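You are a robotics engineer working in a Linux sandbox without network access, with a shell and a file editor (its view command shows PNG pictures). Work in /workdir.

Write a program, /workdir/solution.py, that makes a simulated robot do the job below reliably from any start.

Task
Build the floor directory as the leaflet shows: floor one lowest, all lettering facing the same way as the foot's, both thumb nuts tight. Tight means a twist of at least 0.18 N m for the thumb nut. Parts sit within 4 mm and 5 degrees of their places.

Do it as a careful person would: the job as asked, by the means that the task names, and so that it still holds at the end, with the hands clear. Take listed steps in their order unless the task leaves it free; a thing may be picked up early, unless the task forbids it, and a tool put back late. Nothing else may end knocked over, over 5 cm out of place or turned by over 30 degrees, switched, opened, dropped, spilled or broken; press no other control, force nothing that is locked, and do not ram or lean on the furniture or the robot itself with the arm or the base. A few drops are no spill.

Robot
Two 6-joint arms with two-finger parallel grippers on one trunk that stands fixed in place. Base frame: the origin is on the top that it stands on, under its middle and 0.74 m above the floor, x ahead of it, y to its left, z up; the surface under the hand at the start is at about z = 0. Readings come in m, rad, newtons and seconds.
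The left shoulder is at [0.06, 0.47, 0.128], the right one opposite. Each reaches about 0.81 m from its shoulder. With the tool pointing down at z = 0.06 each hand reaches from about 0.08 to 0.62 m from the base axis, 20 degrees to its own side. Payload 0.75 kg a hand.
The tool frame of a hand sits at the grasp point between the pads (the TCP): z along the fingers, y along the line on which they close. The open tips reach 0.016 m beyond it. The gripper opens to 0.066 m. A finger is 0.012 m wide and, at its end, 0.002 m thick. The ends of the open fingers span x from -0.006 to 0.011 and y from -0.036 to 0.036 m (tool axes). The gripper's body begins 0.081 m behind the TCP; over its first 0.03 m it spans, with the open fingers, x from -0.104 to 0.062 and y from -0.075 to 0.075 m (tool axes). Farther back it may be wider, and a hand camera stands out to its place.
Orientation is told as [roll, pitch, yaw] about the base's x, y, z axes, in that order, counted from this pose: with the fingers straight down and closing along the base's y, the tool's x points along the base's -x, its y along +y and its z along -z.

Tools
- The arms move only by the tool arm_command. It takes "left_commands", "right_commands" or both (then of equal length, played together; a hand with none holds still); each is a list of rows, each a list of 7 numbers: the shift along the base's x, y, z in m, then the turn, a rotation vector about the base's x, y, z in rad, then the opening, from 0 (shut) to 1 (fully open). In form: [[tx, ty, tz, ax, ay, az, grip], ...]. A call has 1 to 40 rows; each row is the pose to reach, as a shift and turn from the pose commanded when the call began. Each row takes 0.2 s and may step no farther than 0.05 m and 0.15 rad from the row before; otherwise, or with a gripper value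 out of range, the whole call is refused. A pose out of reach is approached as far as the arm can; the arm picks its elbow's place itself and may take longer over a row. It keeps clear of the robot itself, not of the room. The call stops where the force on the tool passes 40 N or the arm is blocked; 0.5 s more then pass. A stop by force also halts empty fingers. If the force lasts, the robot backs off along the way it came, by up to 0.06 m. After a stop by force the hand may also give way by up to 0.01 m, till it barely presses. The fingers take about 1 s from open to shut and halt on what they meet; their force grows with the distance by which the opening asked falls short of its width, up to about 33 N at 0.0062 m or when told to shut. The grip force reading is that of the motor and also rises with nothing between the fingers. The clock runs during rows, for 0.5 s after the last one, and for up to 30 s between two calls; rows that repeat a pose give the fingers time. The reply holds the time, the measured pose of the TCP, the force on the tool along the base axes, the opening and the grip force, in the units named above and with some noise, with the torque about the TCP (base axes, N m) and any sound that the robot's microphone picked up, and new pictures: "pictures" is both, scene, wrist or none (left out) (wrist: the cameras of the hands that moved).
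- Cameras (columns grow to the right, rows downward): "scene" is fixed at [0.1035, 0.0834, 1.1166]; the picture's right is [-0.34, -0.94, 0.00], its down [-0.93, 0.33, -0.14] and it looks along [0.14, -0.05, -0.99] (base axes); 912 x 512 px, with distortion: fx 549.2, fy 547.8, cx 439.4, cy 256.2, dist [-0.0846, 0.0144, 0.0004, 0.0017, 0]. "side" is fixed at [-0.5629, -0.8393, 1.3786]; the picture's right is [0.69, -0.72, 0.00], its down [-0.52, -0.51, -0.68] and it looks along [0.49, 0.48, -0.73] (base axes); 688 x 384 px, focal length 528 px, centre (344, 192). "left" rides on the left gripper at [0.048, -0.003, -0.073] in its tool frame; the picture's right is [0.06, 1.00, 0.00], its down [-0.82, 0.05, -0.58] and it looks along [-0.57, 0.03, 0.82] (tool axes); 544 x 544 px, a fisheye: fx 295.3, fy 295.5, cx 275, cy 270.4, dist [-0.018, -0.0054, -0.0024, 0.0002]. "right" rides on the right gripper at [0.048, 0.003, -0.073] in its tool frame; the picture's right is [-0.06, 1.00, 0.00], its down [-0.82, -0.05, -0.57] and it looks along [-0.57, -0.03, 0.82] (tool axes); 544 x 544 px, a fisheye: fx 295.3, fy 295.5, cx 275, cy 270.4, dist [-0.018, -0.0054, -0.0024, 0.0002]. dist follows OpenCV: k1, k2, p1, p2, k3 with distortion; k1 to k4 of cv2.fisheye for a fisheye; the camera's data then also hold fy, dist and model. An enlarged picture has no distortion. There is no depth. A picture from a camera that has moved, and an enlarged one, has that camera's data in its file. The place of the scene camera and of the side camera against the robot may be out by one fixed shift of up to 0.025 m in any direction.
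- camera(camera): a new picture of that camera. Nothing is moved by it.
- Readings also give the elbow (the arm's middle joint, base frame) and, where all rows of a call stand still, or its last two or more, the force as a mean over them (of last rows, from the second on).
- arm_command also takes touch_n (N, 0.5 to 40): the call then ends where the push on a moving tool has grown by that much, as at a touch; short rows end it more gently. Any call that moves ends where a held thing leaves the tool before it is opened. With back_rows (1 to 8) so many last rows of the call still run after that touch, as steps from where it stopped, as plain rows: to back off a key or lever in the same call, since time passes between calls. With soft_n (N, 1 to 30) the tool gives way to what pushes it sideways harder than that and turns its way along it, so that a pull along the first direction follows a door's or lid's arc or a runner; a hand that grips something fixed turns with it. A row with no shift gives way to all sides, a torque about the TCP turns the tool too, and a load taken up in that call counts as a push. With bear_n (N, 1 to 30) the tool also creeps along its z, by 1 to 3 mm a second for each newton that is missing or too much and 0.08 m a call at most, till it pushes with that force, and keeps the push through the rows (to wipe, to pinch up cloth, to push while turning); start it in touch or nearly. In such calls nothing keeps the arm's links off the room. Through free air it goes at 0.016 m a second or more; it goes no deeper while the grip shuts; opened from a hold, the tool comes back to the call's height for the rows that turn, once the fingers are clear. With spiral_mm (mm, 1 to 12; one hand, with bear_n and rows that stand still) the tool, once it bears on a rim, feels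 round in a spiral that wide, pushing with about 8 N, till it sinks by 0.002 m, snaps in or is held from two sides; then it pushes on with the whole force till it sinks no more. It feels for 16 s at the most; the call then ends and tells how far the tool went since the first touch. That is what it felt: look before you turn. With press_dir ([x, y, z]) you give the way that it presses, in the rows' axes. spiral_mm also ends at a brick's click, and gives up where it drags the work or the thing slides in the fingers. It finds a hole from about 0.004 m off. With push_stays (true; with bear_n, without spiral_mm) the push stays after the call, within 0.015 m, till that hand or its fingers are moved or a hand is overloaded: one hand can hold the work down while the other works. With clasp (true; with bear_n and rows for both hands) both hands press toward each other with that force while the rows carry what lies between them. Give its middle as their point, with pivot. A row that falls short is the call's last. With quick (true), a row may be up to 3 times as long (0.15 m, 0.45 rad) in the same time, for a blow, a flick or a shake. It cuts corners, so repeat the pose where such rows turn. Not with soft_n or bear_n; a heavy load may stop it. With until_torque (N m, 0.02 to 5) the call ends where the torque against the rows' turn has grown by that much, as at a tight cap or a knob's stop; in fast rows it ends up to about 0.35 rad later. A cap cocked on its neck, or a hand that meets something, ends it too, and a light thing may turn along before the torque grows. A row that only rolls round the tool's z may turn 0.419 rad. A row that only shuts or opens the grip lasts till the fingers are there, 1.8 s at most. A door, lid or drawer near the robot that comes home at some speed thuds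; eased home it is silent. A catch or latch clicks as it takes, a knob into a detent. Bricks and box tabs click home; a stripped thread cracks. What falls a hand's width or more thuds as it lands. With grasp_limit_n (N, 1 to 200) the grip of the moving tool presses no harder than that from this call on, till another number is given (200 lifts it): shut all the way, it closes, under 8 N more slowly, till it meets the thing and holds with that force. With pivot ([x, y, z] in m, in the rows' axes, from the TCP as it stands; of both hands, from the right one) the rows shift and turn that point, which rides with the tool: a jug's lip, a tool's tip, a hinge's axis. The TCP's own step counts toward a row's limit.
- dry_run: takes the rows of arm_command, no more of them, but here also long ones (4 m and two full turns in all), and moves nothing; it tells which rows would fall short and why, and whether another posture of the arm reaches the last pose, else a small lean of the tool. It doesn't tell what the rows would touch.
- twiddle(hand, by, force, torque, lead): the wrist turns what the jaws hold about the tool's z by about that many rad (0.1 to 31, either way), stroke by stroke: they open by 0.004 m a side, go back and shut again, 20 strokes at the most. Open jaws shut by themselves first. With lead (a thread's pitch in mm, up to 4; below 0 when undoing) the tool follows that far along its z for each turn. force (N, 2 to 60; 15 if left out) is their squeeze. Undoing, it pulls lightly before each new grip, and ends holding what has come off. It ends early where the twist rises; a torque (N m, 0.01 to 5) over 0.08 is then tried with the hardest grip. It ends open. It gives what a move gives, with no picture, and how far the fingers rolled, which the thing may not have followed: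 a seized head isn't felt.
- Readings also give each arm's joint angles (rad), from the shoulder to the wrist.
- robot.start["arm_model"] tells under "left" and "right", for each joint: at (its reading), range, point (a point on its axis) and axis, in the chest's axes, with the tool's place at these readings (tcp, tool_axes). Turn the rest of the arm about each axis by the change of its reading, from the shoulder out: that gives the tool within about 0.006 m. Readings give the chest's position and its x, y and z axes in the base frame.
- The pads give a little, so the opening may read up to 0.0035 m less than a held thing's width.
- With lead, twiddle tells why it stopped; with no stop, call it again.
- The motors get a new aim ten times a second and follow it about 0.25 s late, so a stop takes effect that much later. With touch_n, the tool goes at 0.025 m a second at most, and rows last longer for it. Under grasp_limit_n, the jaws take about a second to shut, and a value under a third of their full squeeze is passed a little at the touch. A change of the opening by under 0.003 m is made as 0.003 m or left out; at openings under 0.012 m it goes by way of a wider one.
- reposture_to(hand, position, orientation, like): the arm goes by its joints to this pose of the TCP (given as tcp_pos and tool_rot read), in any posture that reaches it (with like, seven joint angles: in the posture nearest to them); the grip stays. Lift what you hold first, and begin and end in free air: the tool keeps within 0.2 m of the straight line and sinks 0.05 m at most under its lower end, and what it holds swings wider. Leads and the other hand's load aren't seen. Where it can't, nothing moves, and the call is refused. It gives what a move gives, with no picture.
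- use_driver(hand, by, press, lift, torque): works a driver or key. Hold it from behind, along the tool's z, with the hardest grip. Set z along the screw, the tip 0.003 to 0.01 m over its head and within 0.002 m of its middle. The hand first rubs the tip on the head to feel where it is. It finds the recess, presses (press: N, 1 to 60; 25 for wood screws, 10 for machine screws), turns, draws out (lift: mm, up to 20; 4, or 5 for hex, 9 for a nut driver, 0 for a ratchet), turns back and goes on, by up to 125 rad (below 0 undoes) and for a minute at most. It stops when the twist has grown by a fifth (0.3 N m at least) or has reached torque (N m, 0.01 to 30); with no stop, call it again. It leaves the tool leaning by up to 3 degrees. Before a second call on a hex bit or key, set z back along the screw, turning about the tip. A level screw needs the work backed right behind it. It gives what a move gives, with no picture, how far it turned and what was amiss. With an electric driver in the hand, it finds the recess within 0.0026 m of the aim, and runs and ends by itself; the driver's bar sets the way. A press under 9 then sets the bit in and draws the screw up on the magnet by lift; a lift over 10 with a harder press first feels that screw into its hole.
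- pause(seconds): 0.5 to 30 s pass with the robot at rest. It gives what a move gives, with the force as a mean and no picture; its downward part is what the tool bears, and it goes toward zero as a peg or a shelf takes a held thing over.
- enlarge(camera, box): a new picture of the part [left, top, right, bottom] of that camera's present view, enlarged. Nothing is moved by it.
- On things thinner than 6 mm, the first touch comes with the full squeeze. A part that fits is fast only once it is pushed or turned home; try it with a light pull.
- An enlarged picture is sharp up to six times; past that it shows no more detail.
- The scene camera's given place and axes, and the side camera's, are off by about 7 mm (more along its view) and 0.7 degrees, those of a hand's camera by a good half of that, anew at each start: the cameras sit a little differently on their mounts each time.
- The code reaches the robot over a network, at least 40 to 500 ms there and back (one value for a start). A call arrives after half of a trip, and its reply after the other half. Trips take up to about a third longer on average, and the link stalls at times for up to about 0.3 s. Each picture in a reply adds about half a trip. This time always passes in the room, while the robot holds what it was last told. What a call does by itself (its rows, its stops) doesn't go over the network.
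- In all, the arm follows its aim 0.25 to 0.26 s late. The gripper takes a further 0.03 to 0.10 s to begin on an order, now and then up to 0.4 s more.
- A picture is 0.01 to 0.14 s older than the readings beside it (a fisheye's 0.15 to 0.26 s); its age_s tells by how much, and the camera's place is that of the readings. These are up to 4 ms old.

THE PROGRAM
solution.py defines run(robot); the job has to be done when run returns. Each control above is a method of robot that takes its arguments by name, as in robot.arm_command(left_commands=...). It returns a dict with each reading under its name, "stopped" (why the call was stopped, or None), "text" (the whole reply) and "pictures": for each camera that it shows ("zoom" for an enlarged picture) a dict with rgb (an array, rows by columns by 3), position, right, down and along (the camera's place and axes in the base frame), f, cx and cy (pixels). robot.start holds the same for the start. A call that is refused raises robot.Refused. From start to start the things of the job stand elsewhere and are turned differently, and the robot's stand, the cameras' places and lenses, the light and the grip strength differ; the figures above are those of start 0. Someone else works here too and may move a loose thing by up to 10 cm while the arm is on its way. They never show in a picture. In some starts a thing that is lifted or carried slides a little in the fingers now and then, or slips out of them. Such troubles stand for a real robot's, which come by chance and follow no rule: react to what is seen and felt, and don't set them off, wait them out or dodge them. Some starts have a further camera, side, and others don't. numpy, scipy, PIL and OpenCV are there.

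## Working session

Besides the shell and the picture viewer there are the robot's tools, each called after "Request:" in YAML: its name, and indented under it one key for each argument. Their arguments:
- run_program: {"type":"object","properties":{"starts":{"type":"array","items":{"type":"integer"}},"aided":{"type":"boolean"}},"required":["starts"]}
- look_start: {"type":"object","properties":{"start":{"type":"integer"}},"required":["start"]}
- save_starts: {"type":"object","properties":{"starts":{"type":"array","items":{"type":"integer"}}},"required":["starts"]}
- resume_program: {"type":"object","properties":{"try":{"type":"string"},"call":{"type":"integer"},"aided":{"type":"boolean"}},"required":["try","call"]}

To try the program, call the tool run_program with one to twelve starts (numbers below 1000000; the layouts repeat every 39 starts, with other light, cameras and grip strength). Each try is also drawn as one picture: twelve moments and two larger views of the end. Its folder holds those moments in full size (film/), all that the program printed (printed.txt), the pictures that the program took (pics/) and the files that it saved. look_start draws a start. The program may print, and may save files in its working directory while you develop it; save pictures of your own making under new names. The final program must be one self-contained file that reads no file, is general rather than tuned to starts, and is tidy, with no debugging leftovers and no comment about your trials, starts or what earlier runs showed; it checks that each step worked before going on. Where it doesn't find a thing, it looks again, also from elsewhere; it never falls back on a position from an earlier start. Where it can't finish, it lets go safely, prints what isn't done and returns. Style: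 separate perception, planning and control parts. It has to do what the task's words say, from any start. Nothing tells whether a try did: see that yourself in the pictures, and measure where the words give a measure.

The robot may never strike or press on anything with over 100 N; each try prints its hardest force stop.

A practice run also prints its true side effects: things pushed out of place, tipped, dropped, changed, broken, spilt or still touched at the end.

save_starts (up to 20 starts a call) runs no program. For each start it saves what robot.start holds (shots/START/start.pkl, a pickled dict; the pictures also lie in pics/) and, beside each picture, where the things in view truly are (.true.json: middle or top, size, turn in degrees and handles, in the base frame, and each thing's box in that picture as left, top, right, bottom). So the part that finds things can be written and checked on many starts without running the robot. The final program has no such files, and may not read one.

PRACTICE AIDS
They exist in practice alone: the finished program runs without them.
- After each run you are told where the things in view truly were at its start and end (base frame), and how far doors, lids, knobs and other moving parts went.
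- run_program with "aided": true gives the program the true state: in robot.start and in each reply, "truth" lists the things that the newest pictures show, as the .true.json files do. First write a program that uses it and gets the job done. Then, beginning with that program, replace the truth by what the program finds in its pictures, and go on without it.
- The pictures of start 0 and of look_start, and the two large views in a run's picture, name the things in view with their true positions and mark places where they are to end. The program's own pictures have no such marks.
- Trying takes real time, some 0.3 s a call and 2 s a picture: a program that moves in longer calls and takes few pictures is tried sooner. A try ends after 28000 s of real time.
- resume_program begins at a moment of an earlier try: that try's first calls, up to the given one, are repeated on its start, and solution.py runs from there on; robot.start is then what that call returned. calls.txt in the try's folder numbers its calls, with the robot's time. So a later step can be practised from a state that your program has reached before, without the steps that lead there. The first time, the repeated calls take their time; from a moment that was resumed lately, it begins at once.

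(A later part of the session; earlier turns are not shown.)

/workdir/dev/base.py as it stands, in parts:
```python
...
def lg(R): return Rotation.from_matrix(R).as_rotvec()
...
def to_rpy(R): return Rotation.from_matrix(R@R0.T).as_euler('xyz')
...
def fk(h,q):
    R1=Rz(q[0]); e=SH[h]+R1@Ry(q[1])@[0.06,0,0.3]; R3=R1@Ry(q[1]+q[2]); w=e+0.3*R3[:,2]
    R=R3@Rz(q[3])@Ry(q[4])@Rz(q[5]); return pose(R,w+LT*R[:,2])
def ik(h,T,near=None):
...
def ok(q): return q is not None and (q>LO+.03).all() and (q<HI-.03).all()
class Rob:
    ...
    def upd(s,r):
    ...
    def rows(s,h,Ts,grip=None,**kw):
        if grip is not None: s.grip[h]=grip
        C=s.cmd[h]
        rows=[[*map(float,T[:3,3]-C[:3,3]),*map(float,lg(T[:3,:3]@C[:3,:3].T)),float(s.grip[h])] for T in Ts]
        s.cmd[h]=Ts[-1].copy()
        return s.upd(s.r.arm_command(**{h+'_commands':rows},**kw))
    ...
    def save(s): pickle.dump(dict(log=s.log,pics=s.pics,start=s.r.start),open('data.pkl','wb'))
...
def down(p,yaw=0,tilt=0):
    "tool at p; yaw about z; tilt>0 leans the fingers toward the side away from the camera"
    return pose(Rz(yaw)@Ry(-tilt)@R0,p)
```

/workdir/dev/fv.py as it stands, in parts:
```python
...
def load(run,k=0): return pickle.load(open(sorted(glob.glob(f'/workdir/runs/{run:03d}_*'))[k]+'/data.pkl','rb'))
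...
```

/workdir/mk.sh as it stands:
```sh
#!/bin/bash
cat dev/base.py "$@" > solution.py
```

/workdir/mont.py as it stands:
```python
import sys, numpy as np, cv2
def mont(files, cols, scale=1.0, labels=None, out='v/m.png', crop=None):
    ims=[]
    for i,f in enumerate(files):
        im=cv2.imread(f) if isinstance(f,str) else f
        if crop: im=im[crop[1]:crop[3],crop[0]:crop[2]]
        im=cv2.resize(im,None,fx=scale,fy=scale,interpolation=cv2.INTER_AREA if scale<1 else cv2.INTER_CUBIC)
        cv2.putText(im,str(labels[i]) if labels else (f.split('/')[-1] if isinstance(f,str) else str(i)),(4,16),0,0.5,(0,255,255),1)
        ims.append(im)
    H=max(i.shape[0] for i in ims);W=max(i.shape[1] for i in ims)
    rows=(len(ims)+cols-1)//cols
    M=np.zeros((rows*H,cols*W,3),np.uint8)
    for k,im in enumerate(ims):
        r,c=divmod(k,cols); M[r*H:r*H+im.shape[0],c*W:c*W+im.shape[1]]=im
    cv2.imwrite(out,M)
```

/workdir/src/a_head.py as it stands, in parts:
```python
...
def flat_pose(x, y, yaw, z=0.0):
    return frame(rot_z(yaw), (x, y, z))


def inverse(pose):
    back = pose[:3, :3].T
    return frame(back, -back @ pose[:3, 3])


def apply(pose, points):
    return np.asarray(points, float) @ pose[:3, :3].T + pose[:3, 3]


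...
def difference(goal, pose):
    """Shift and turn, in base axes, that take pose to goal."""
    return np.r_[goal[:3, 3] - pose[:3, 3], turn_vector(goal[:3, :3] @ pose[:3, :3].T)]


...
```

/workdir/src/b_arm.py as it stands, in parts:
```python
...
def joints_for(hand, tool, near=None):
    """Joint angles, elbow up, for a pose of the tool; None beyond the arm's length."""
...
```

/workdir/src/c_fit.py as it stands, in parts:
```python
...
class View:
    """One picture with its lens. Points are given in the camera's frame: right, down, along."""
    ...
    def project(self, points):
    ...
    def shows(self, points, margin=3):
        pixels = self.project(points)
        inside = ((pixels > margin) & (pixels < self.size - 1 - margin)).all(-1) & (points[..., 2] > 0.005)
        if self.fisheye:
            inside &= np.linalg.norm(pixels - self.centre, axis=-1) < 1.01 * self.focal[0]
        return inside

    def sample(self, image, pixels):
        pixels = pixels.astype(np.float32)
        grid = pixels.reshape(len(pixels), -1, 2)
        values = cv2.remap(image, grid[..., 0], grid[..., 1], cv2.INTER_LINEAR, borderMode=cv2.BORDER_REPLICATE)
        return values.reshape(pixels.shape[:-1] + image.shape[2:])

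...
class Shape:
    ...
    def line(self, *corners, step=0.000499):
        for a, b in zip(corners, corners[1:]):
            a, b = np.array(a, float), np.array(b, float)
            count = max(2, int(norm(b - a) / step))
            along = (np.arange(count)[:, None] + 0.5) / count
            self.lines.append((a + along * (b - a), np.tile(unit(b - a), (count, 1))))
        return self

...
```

```bash
cd /workdir && cat > dev/plot.py <<'E'
import numpy as np,cv2
def plot(panels,out='v/a.png',W=1100,H=150):
    cols=[(0,0,0),(0,0,255),(255,0,0),(0,160,0),(200,0,200),(0,150,200)]; ims=[]
    for title,curves in panels:
        im=np.full((H,W,3),255,np.uint8); lo=min(np.min(c) for c in curves); hi=max(np.max(c) for c in curves)+1e-9
        if lo<0<hi: y=int(H-5+lo/(hi-lo)*(H-10)); cv2.line(im,(0,y),(W,y),(200,200,200))
        for c,col in zip(curves,cols):
            p=np.c_[np.linspace(5,W-5,len(c)),H-5-(np.array(c)-lo)/(hi-lo)*(H-10)]; cv2.polylines(im,[(p*16).astype(np.int32)],False,col,1,cv2.LINE_AA,4)
        cv2.putText(im,f'{title} [{lo:.1f},{hi:.1f}]',(4,14),0,.45,(0,0,0)); im[-1]=128; ims.append(im)
    cv2.imwrite(out,np.vstack(ims))
E
cat > dev/f5.py <<'E'
from fv import *
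from plot import plot
d=load(7); h='right'; log=d['log'][1:123]
QC=np.array([joints_for(h,e['cmd'][h]) for e in log]); QT=np.array([joints_for(h,e['T'][h]) for e in log]); QR=np.array([e['q'][h] for e in log])
E=np.array([difference(e['T'][h],e['cmd'][h]) for e in log])*1e3
plot([(f'J{j+1} cmd-ik(T) black, cmd-read red',[(QC-QT)[:,j]*1e3,(QC-QR)[:,j]*1e3]) for j in range(6)]+[('pos err xyz',list(E.T[:3])),('rot err',list(E.T[3:]))],H=120)
E
python3 dev/f5.py
```

```text
(no output)
```

View /workdir/v/a.png

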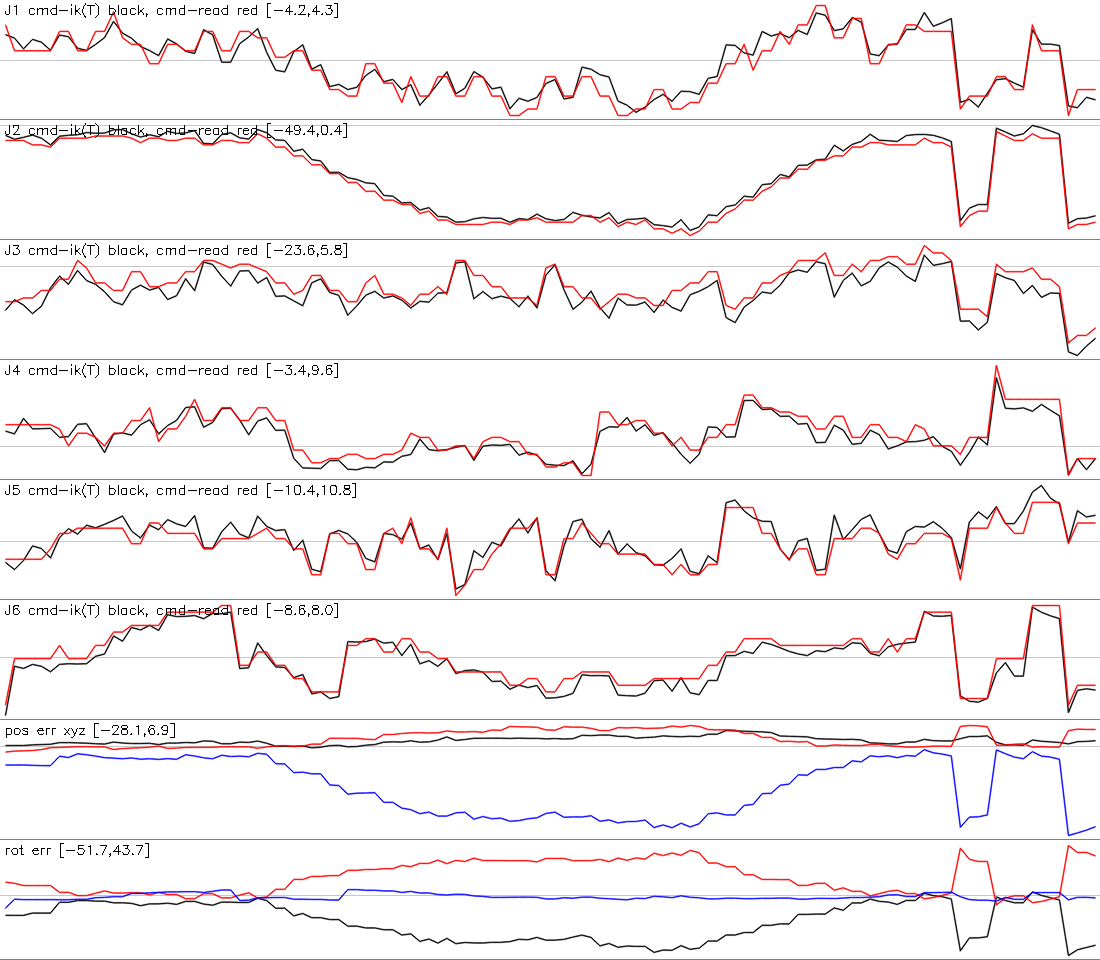

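```bash
cd /workdir && cat > exp/e4.py <<'E'
def run(robot):
    b=Rob(robot); h='right'
    def rep(h,T):
        b.cmd[h]=T.copy(); r=b.upd(robot.reposture_to(hand=h,position=[*map(float,T[:3,3])],orientation=[*map(float,to_rpy(T[:3,:3]))])); return r
    p=b.cmd[h][:3,3].copy(); p[2]=0.31; b.line(h,down(p))
    T=down([0.30,-0.07,0.29],1.57,0.25); q0=ik(h,T); print(q0)
    rep(h,T)
    for k in range(10): b.rows(h,[T])
    for j,a in ((0,1e-3),(5,1.5e-3),(4,1.5e-3),(2,2.5e-3),(1,4e-3)):
        for k in list(range(1,13))+list(range(11,-13,-1))+list(range(-11,1)):
            q=q0.copy(); q[j]+=a*k; b.rows(h,[fk(h,q)]*2)
    b.save()
E
./mk.sh exp/e4.py
cat > dev/f5.py <<'E'
from fv import *
from plot import plot
d=load(int(sys.argv[1])); h='right'; log=d['log'][1:]
QC=np.array([joints_for(h,e['cmd'][h]) for e in log]); QT=np.array([joints_for(h,e['T'][h]) for e in log]); QR=np.array([e['q'][h] for e in log])
E=np.array([difference(e['T'][h],e['cmd'][h]) for e in log])*1e3; q0=QC[0]
plot([(f'J{j+1} ik(T) black, read red, cmd blue',[(QT-q0)[:,j]*1e3,(QR-q0)[:,j]*1e3,(QC-q0)[:,j]*1e3]) for j in range(6)],H=150,W=1300)
E
```

```text
(no output)
```

Request:
run_program:
  starts: [0]

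```text
start 0: the program ran to its end; ended at 338 s after 252 calls; force stops 0; side effects: none; picture: runs/008_start0/film.png
truly, at the start (base frame, m): grooved post middle [0.367, -0.211, 0.123], turned -166.0 degrees; grooved post middle [0.384, -0.279, 0.123], turned -76.0 degrees; top rail middle [0.224, -0.096, 0.01], turned -97.0 degrees; floor slat middle [0.334, 0.388, 0.019], turned -80.0 degrees; floor slat middle [0.246, 0.373, 0.019], turned -80.0 degrees; floor slat middle [0.394, 0.398, 0.019], turned -80.0 degrees; floor slat middle [0.275, 0.378, 0.019], turned -80.0 degrees; floor slat middle [0.216, 0.368, 0.019], turned -80.0 degrees; floor slat middle [0.364, 0.393, 0.019], turned -80.0 degrees; floor slat middle [0.305, 0.383, 0.019], turned -80.0 degrees; welcome plate middle [0.423, 0.403, 0.029], turned -80.0 degrees; thumb nut middle [0.5, -0.082, 0.009], turned -103.0 degrees; thumb nut middle [0.08, -0.247, 0.009], turned 61.0 degrees; post holder middle [0.376, -0.245, 0.015], turned -76.0 degrees; slat holder middle [0.32, 0.385, 0.007], turned -80.0 degrees; sign foot middle [0.33, 0.03, 0.018], turned -90.0 degrees
truly, at the end (base frame, m): grooved post middle [0.367, -0.211, 0.123], turned -166.0 degrees; grooved post middle [0.384, -0.279, 0.123], turned -76.0 degrees; top rail middle [0.224, -0.096, 0.01], turned -97.0 degrees; floor slat middle [0.334, 0.388, 0.019], turned -80.0 degrees; floor slat middle [0.246, 0.373, 0.019], turned -80.0 degrees; floor slat middle [0.394, 0.398, 0.019], turned -80.0 degrees; floor slat middle [0.275, 0.378, 0.019], turned -80.0 degrees; floor slat middle [0.216, 0.368, 0.019], turned -80.0 degrees; floor slat middle [0.364, 0.393, 0.019], turned -80.0 degrees;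 floor slat middle [0.305, 0.383, 0.019], turned -80.0 degrees; welcome plate middle [0.423, 0.403, 0.029], turned -80.0 degrees; thumb nut middle [0.5, -0.082, 0.009], turned -103.0 degrees; thumb nut middle [0.08, -0.247, 0.009], turned 61.0 degrees; sign foot middle [0.33, 0.03, 0.018], turned -90.0 degrees; slat holder middle [0.32, 0.385, 0.007], turned -80.0 degrees; post holder middle [0.376, -0.245, 0.015], turned -76.0 degrees
[ 0.9705889   0.26386227  1.0313818   0.14034966  1.63789948 -0.57531382]
```

```bash
cd /workdir && python3 dev/f5.py 8
```

```text
(no output)
```

View /workdir/v/a.png

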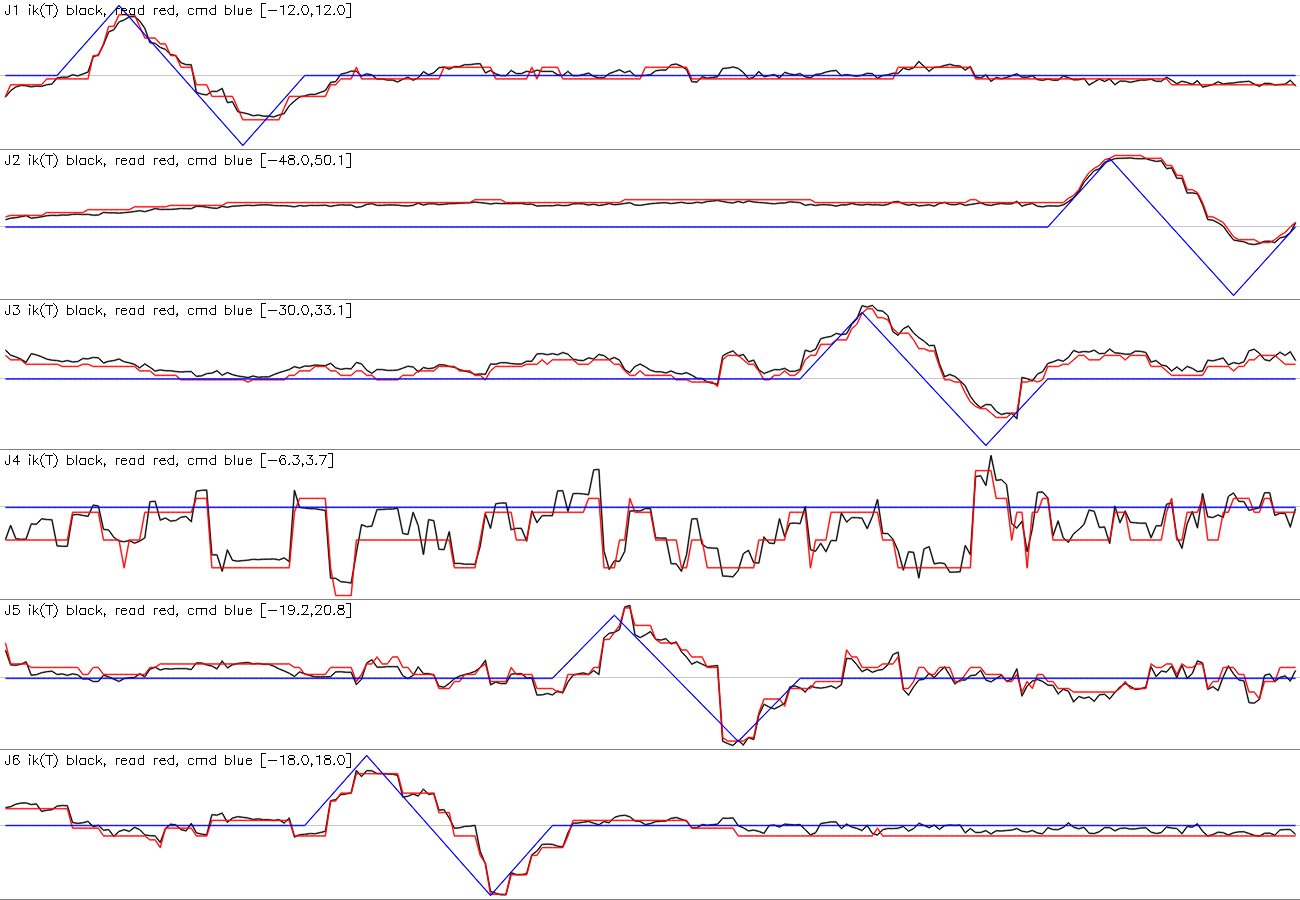

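```bash
cd /workdir && cat > dev/r1.py <<'E'
from fv import *
def shot(s): return pickle.load(open(f'shots/{s}/start.pkl','rb'))
def top(view,z=0,res=.002):
    X,Y=np.meshgrid(np.arange(.8,-.05,-res),np.arange(.6,-.6,-res),indexing='ij'); P=apply(inverse(view.given),np.dstack([X,Y,0*X+z]))
    return view.sample(view.rgb,view.project(P))*view.shows(P)[...,None].astype(np.uint8)
if __name__=='__main__':
    S=[int(a) for a in sys.argv[1:]]
    mont([top(View(shot(s)['pictures']['scene']))[...,::-1].copy() for s in S],3,0.8,S,'v/a.png')
    import json
    print([ (x['name'],x['centre'],x['size'],x['yaw']) for s in range(39) for f in glob.glob(f'shots/{s}/pics/*true.json') for x in (lambda j:j if isinstance(j,list) else j.get('things',[]))(json.load(open(f))) if x['name'] not in ('grooved post','top rail','floor slat','welcome plate','thumb nut','post holder','slat holder','sign foot')][:20])
E
python3 dev/r1.py 1 2 3 4 5 6 8 9 10
```

```text
[('leaflet', [0.579, -0.015, 0.133], [0.42, 0.193, 0.265], -91.0), ('leaflet', [0.579, -0.015, 0.133], [0.42, 0.193, 0.265], -91.0), ('leaflet', [0.579, -0.015, 0.133], [0.42, 0.193, 0.265], -91.0), ('leaflet', [0.579, -0.015, 0.133], [0.42, 0.193, 0.265], -91.0), ('leaflet', [0.559, -0.045, 0.133], [0.42, 0.193, 0.265], -85.0), ('leaflet', [0.559, -0.045, 0.133], [0.42, 0.193, 0.265], -85.0), ('leaflet', [0.559, -0.045, 0.133], [0.42, 0.193, 0.265], -85.0), ('leaflet', [0.559, -0.045, 0.133], [0.42, 0.193, 0.265], -85.0), ('leaflet', [0.581, 0.062, 0.133], [0.42, 0.193, 0.265], -91.0), ('leaflet', [0.581, 0.062, 0.133], [0.42, 0.193, 0.265], -91.0), ('leaflet', [0.581, 0.062, 0.133], [0.42, 0.193, 0.265], -91.0), ('leaflet', [0.581, 0.062, 0.133], [0.42, 0.193, 0.265], -91.0), ('leaflet', [0.584, 0.08, 0.133], [0.42, 0.193, 0.265],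 -92.0), ('leaflet', [0.584, 0.08, 0.133], [0.42, 0.193, 0.265], -92.0), ('leaflet', [0.584, 0.08, 0.133], [0.42, 0.193, 0.265], -92.0), ('leaflet', [0.584, 0.08, 0.133], [0.42, 0.193, 0.265], -92.0), ('leaflet', [0.513, -0.047, 0.133], [0.42, 0.193, 0.265], -93.0), ('leaflet', [0.513, -0.047, 0.133], [0.42, 0.193, 0.265], -93.0), ('leaflet', [0.513, -0.047, 0.133], [0.42, 0.193, 0.265], -93.0), ('leaflet', [0.513, -0.047, 0.133], [0.42, 0.193, 0.265], -93.0)]
```

View /workdir/v/a.png

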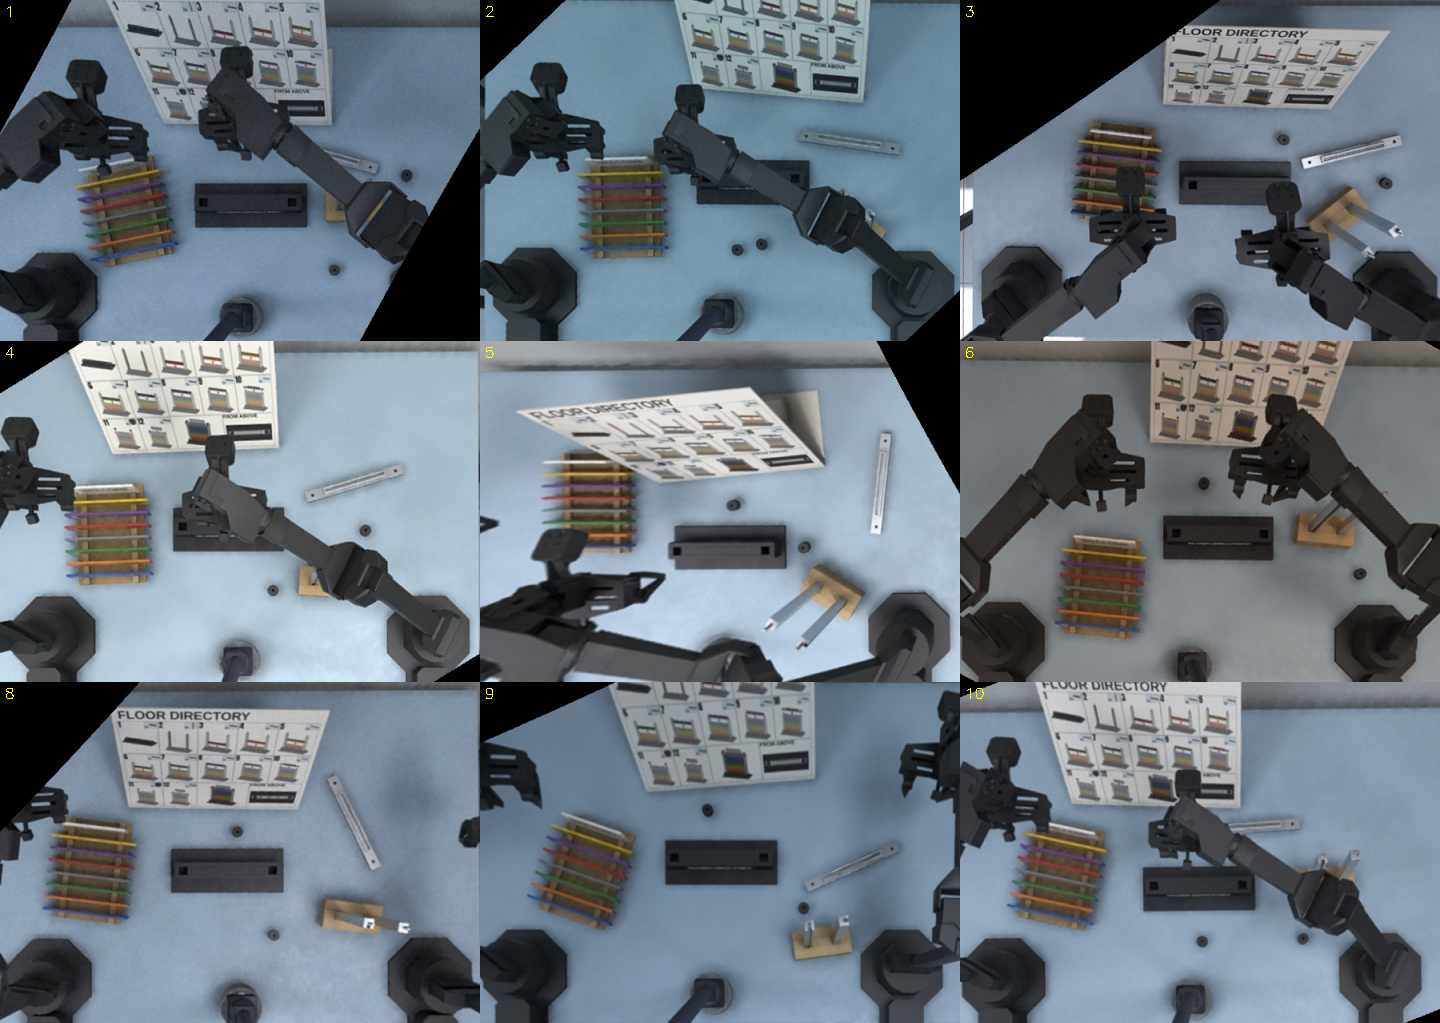

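```bash
cd /workdir && cat > dev/r2.py <<'E'
from r1 import *
import json
L=pickle.load(open('layouts.pkl','rb'))
for s in range(39):
    for f in glob.glob(f'shots/{s}/pics/*true.json'):
        j=json.load(open(f)); j=j if isinstance(j,list) else j.get('things',[])
        for x in j:
            if not any(y['name']==x['name'] and np.allclose(y['centre'],x['centre'],atol=.003) for y in L[s]): L[s].append(x)
pickle.dump(L,open('layouts.pkl','wb'))
print([(s,len(L[s])) for s in L if len(L[s])!=17])
lf=np.array([[*x['centre'][:2],x['yaw']] for s in L for x in L[s] if x['name']=='leaflet']); print(lf.min(0),lf.max(0))
st={}
for s in range(39):
    v=View(shot(s)['pictures']['scene']); im=top(v); ok=im.sum(2)>0; lg=np.log(im+8.0); tab=np.median(lg[60:400,60:540][ok[60:400,60:540]],0)
    st.setdefault('table',[]).append(np.exp(tab)-8)
    sl=sorted([x for x in L[s] if x['name'] in('floor slat','welcome plate')],key=lambda x:x['centre'][0])
    for x in L[s]:
        n=x['name']
        if n=='floor slat': n+=str([i for i,y in enumerate(sl) if y is x][0])
        if 'post'==n[-4:]: continue
        g=np.random.default_rng(0).uniform(-.35,.35,(200,3))*x['size']; g[:,2]=x['size'][2]/2*(n!='leaflet')-.0
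        if n=='leaflet': g[:,1]=-.048; 
        P=apply(inverse(v.given),apply(flat_pose(*x['centre'][:2],x['yaw']*DEG,x['centre'][2]),g))
        if 'slat' in n and n!='slat holder' or 'plate' in n or 'nut' in n: continue
        c=np.median(np.log(v.sample(v.rgb,v.project(P))+8.0),0)-tab
        st.setdefault(n,[]).append([c.mean(),c[0]-c[2],c[1]-(c[0]+c[2])/2])
for n,a in st.items(): print(n.ljust(12),*np.percentile(a,[5,25,50,75,95],0).round(2) if 0 else np.percentile(np.array(a),[5,25,50,75,95],axis=0).T.round(2))
E
python3 dev/r2.py
```

```text
[(0, 16), (1, 16), (2, 16), (3, 16), (4, 16), (5, 16), (6, 16), (7, 15), (8, 16), (9, 16), (10, 16), (11, 16), (12, 16), (13, 16), (14, 16), (15, 16), (16, 16), (17, 15), (18, 16), (19, 16), (20, 16), (21, 15), (22, 16), (23, 16), (24, 16), (25, 16), (26, 16), (27, 16), (28, 16), (29, 16), (30, 16), (31, 16), (32, 16), (33, 16), (34, 16), (35, 16), (36, 16), (37, 16), (38, 16)]
[   0.513   -0.16  -106.   ] [  0.659   0.081 -85.   ]
table        [102.6 109.  119.  126.5 155.2] [117.7 124.5 132.  141.5 168.3] [128.5 138.  146.  155.  179.2]
top rail     [-0.89 -0.42 -0.15 -0.08  0.1 ] [-0.01  0.01  0.1   0.13  0.16] [-0.02 -0.01 -0.01 -0.    0.01]
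post holder  [-1.04 -0.3  -0.25 -0.19 -0.09] [0.14 0.26 0.4  0.5  0.59] [-0.01  0.02  0.04  0.05  0.07]
slat holder  [-0.76 -0.72 -0.67 -0.62 -0.55] [0.51 0.56 0.58 0.61 0.63] [-0.    0.01  0.02  0.03  0.04]
sign foot    [-1.   -0.96 -0.94 -0.89 -0.7 ] [0.08 0.09 0.11 0.12 0.14] [-0.03 -0.02 -0.02 -0.02 -0.01]
leaflet      [-0.59 -0.37 -0.12  0.12  0.17] [0.16 0.18 0.2  0.23 0.39] [-0.05 -0.02 -0.   -0.    0.02]
```

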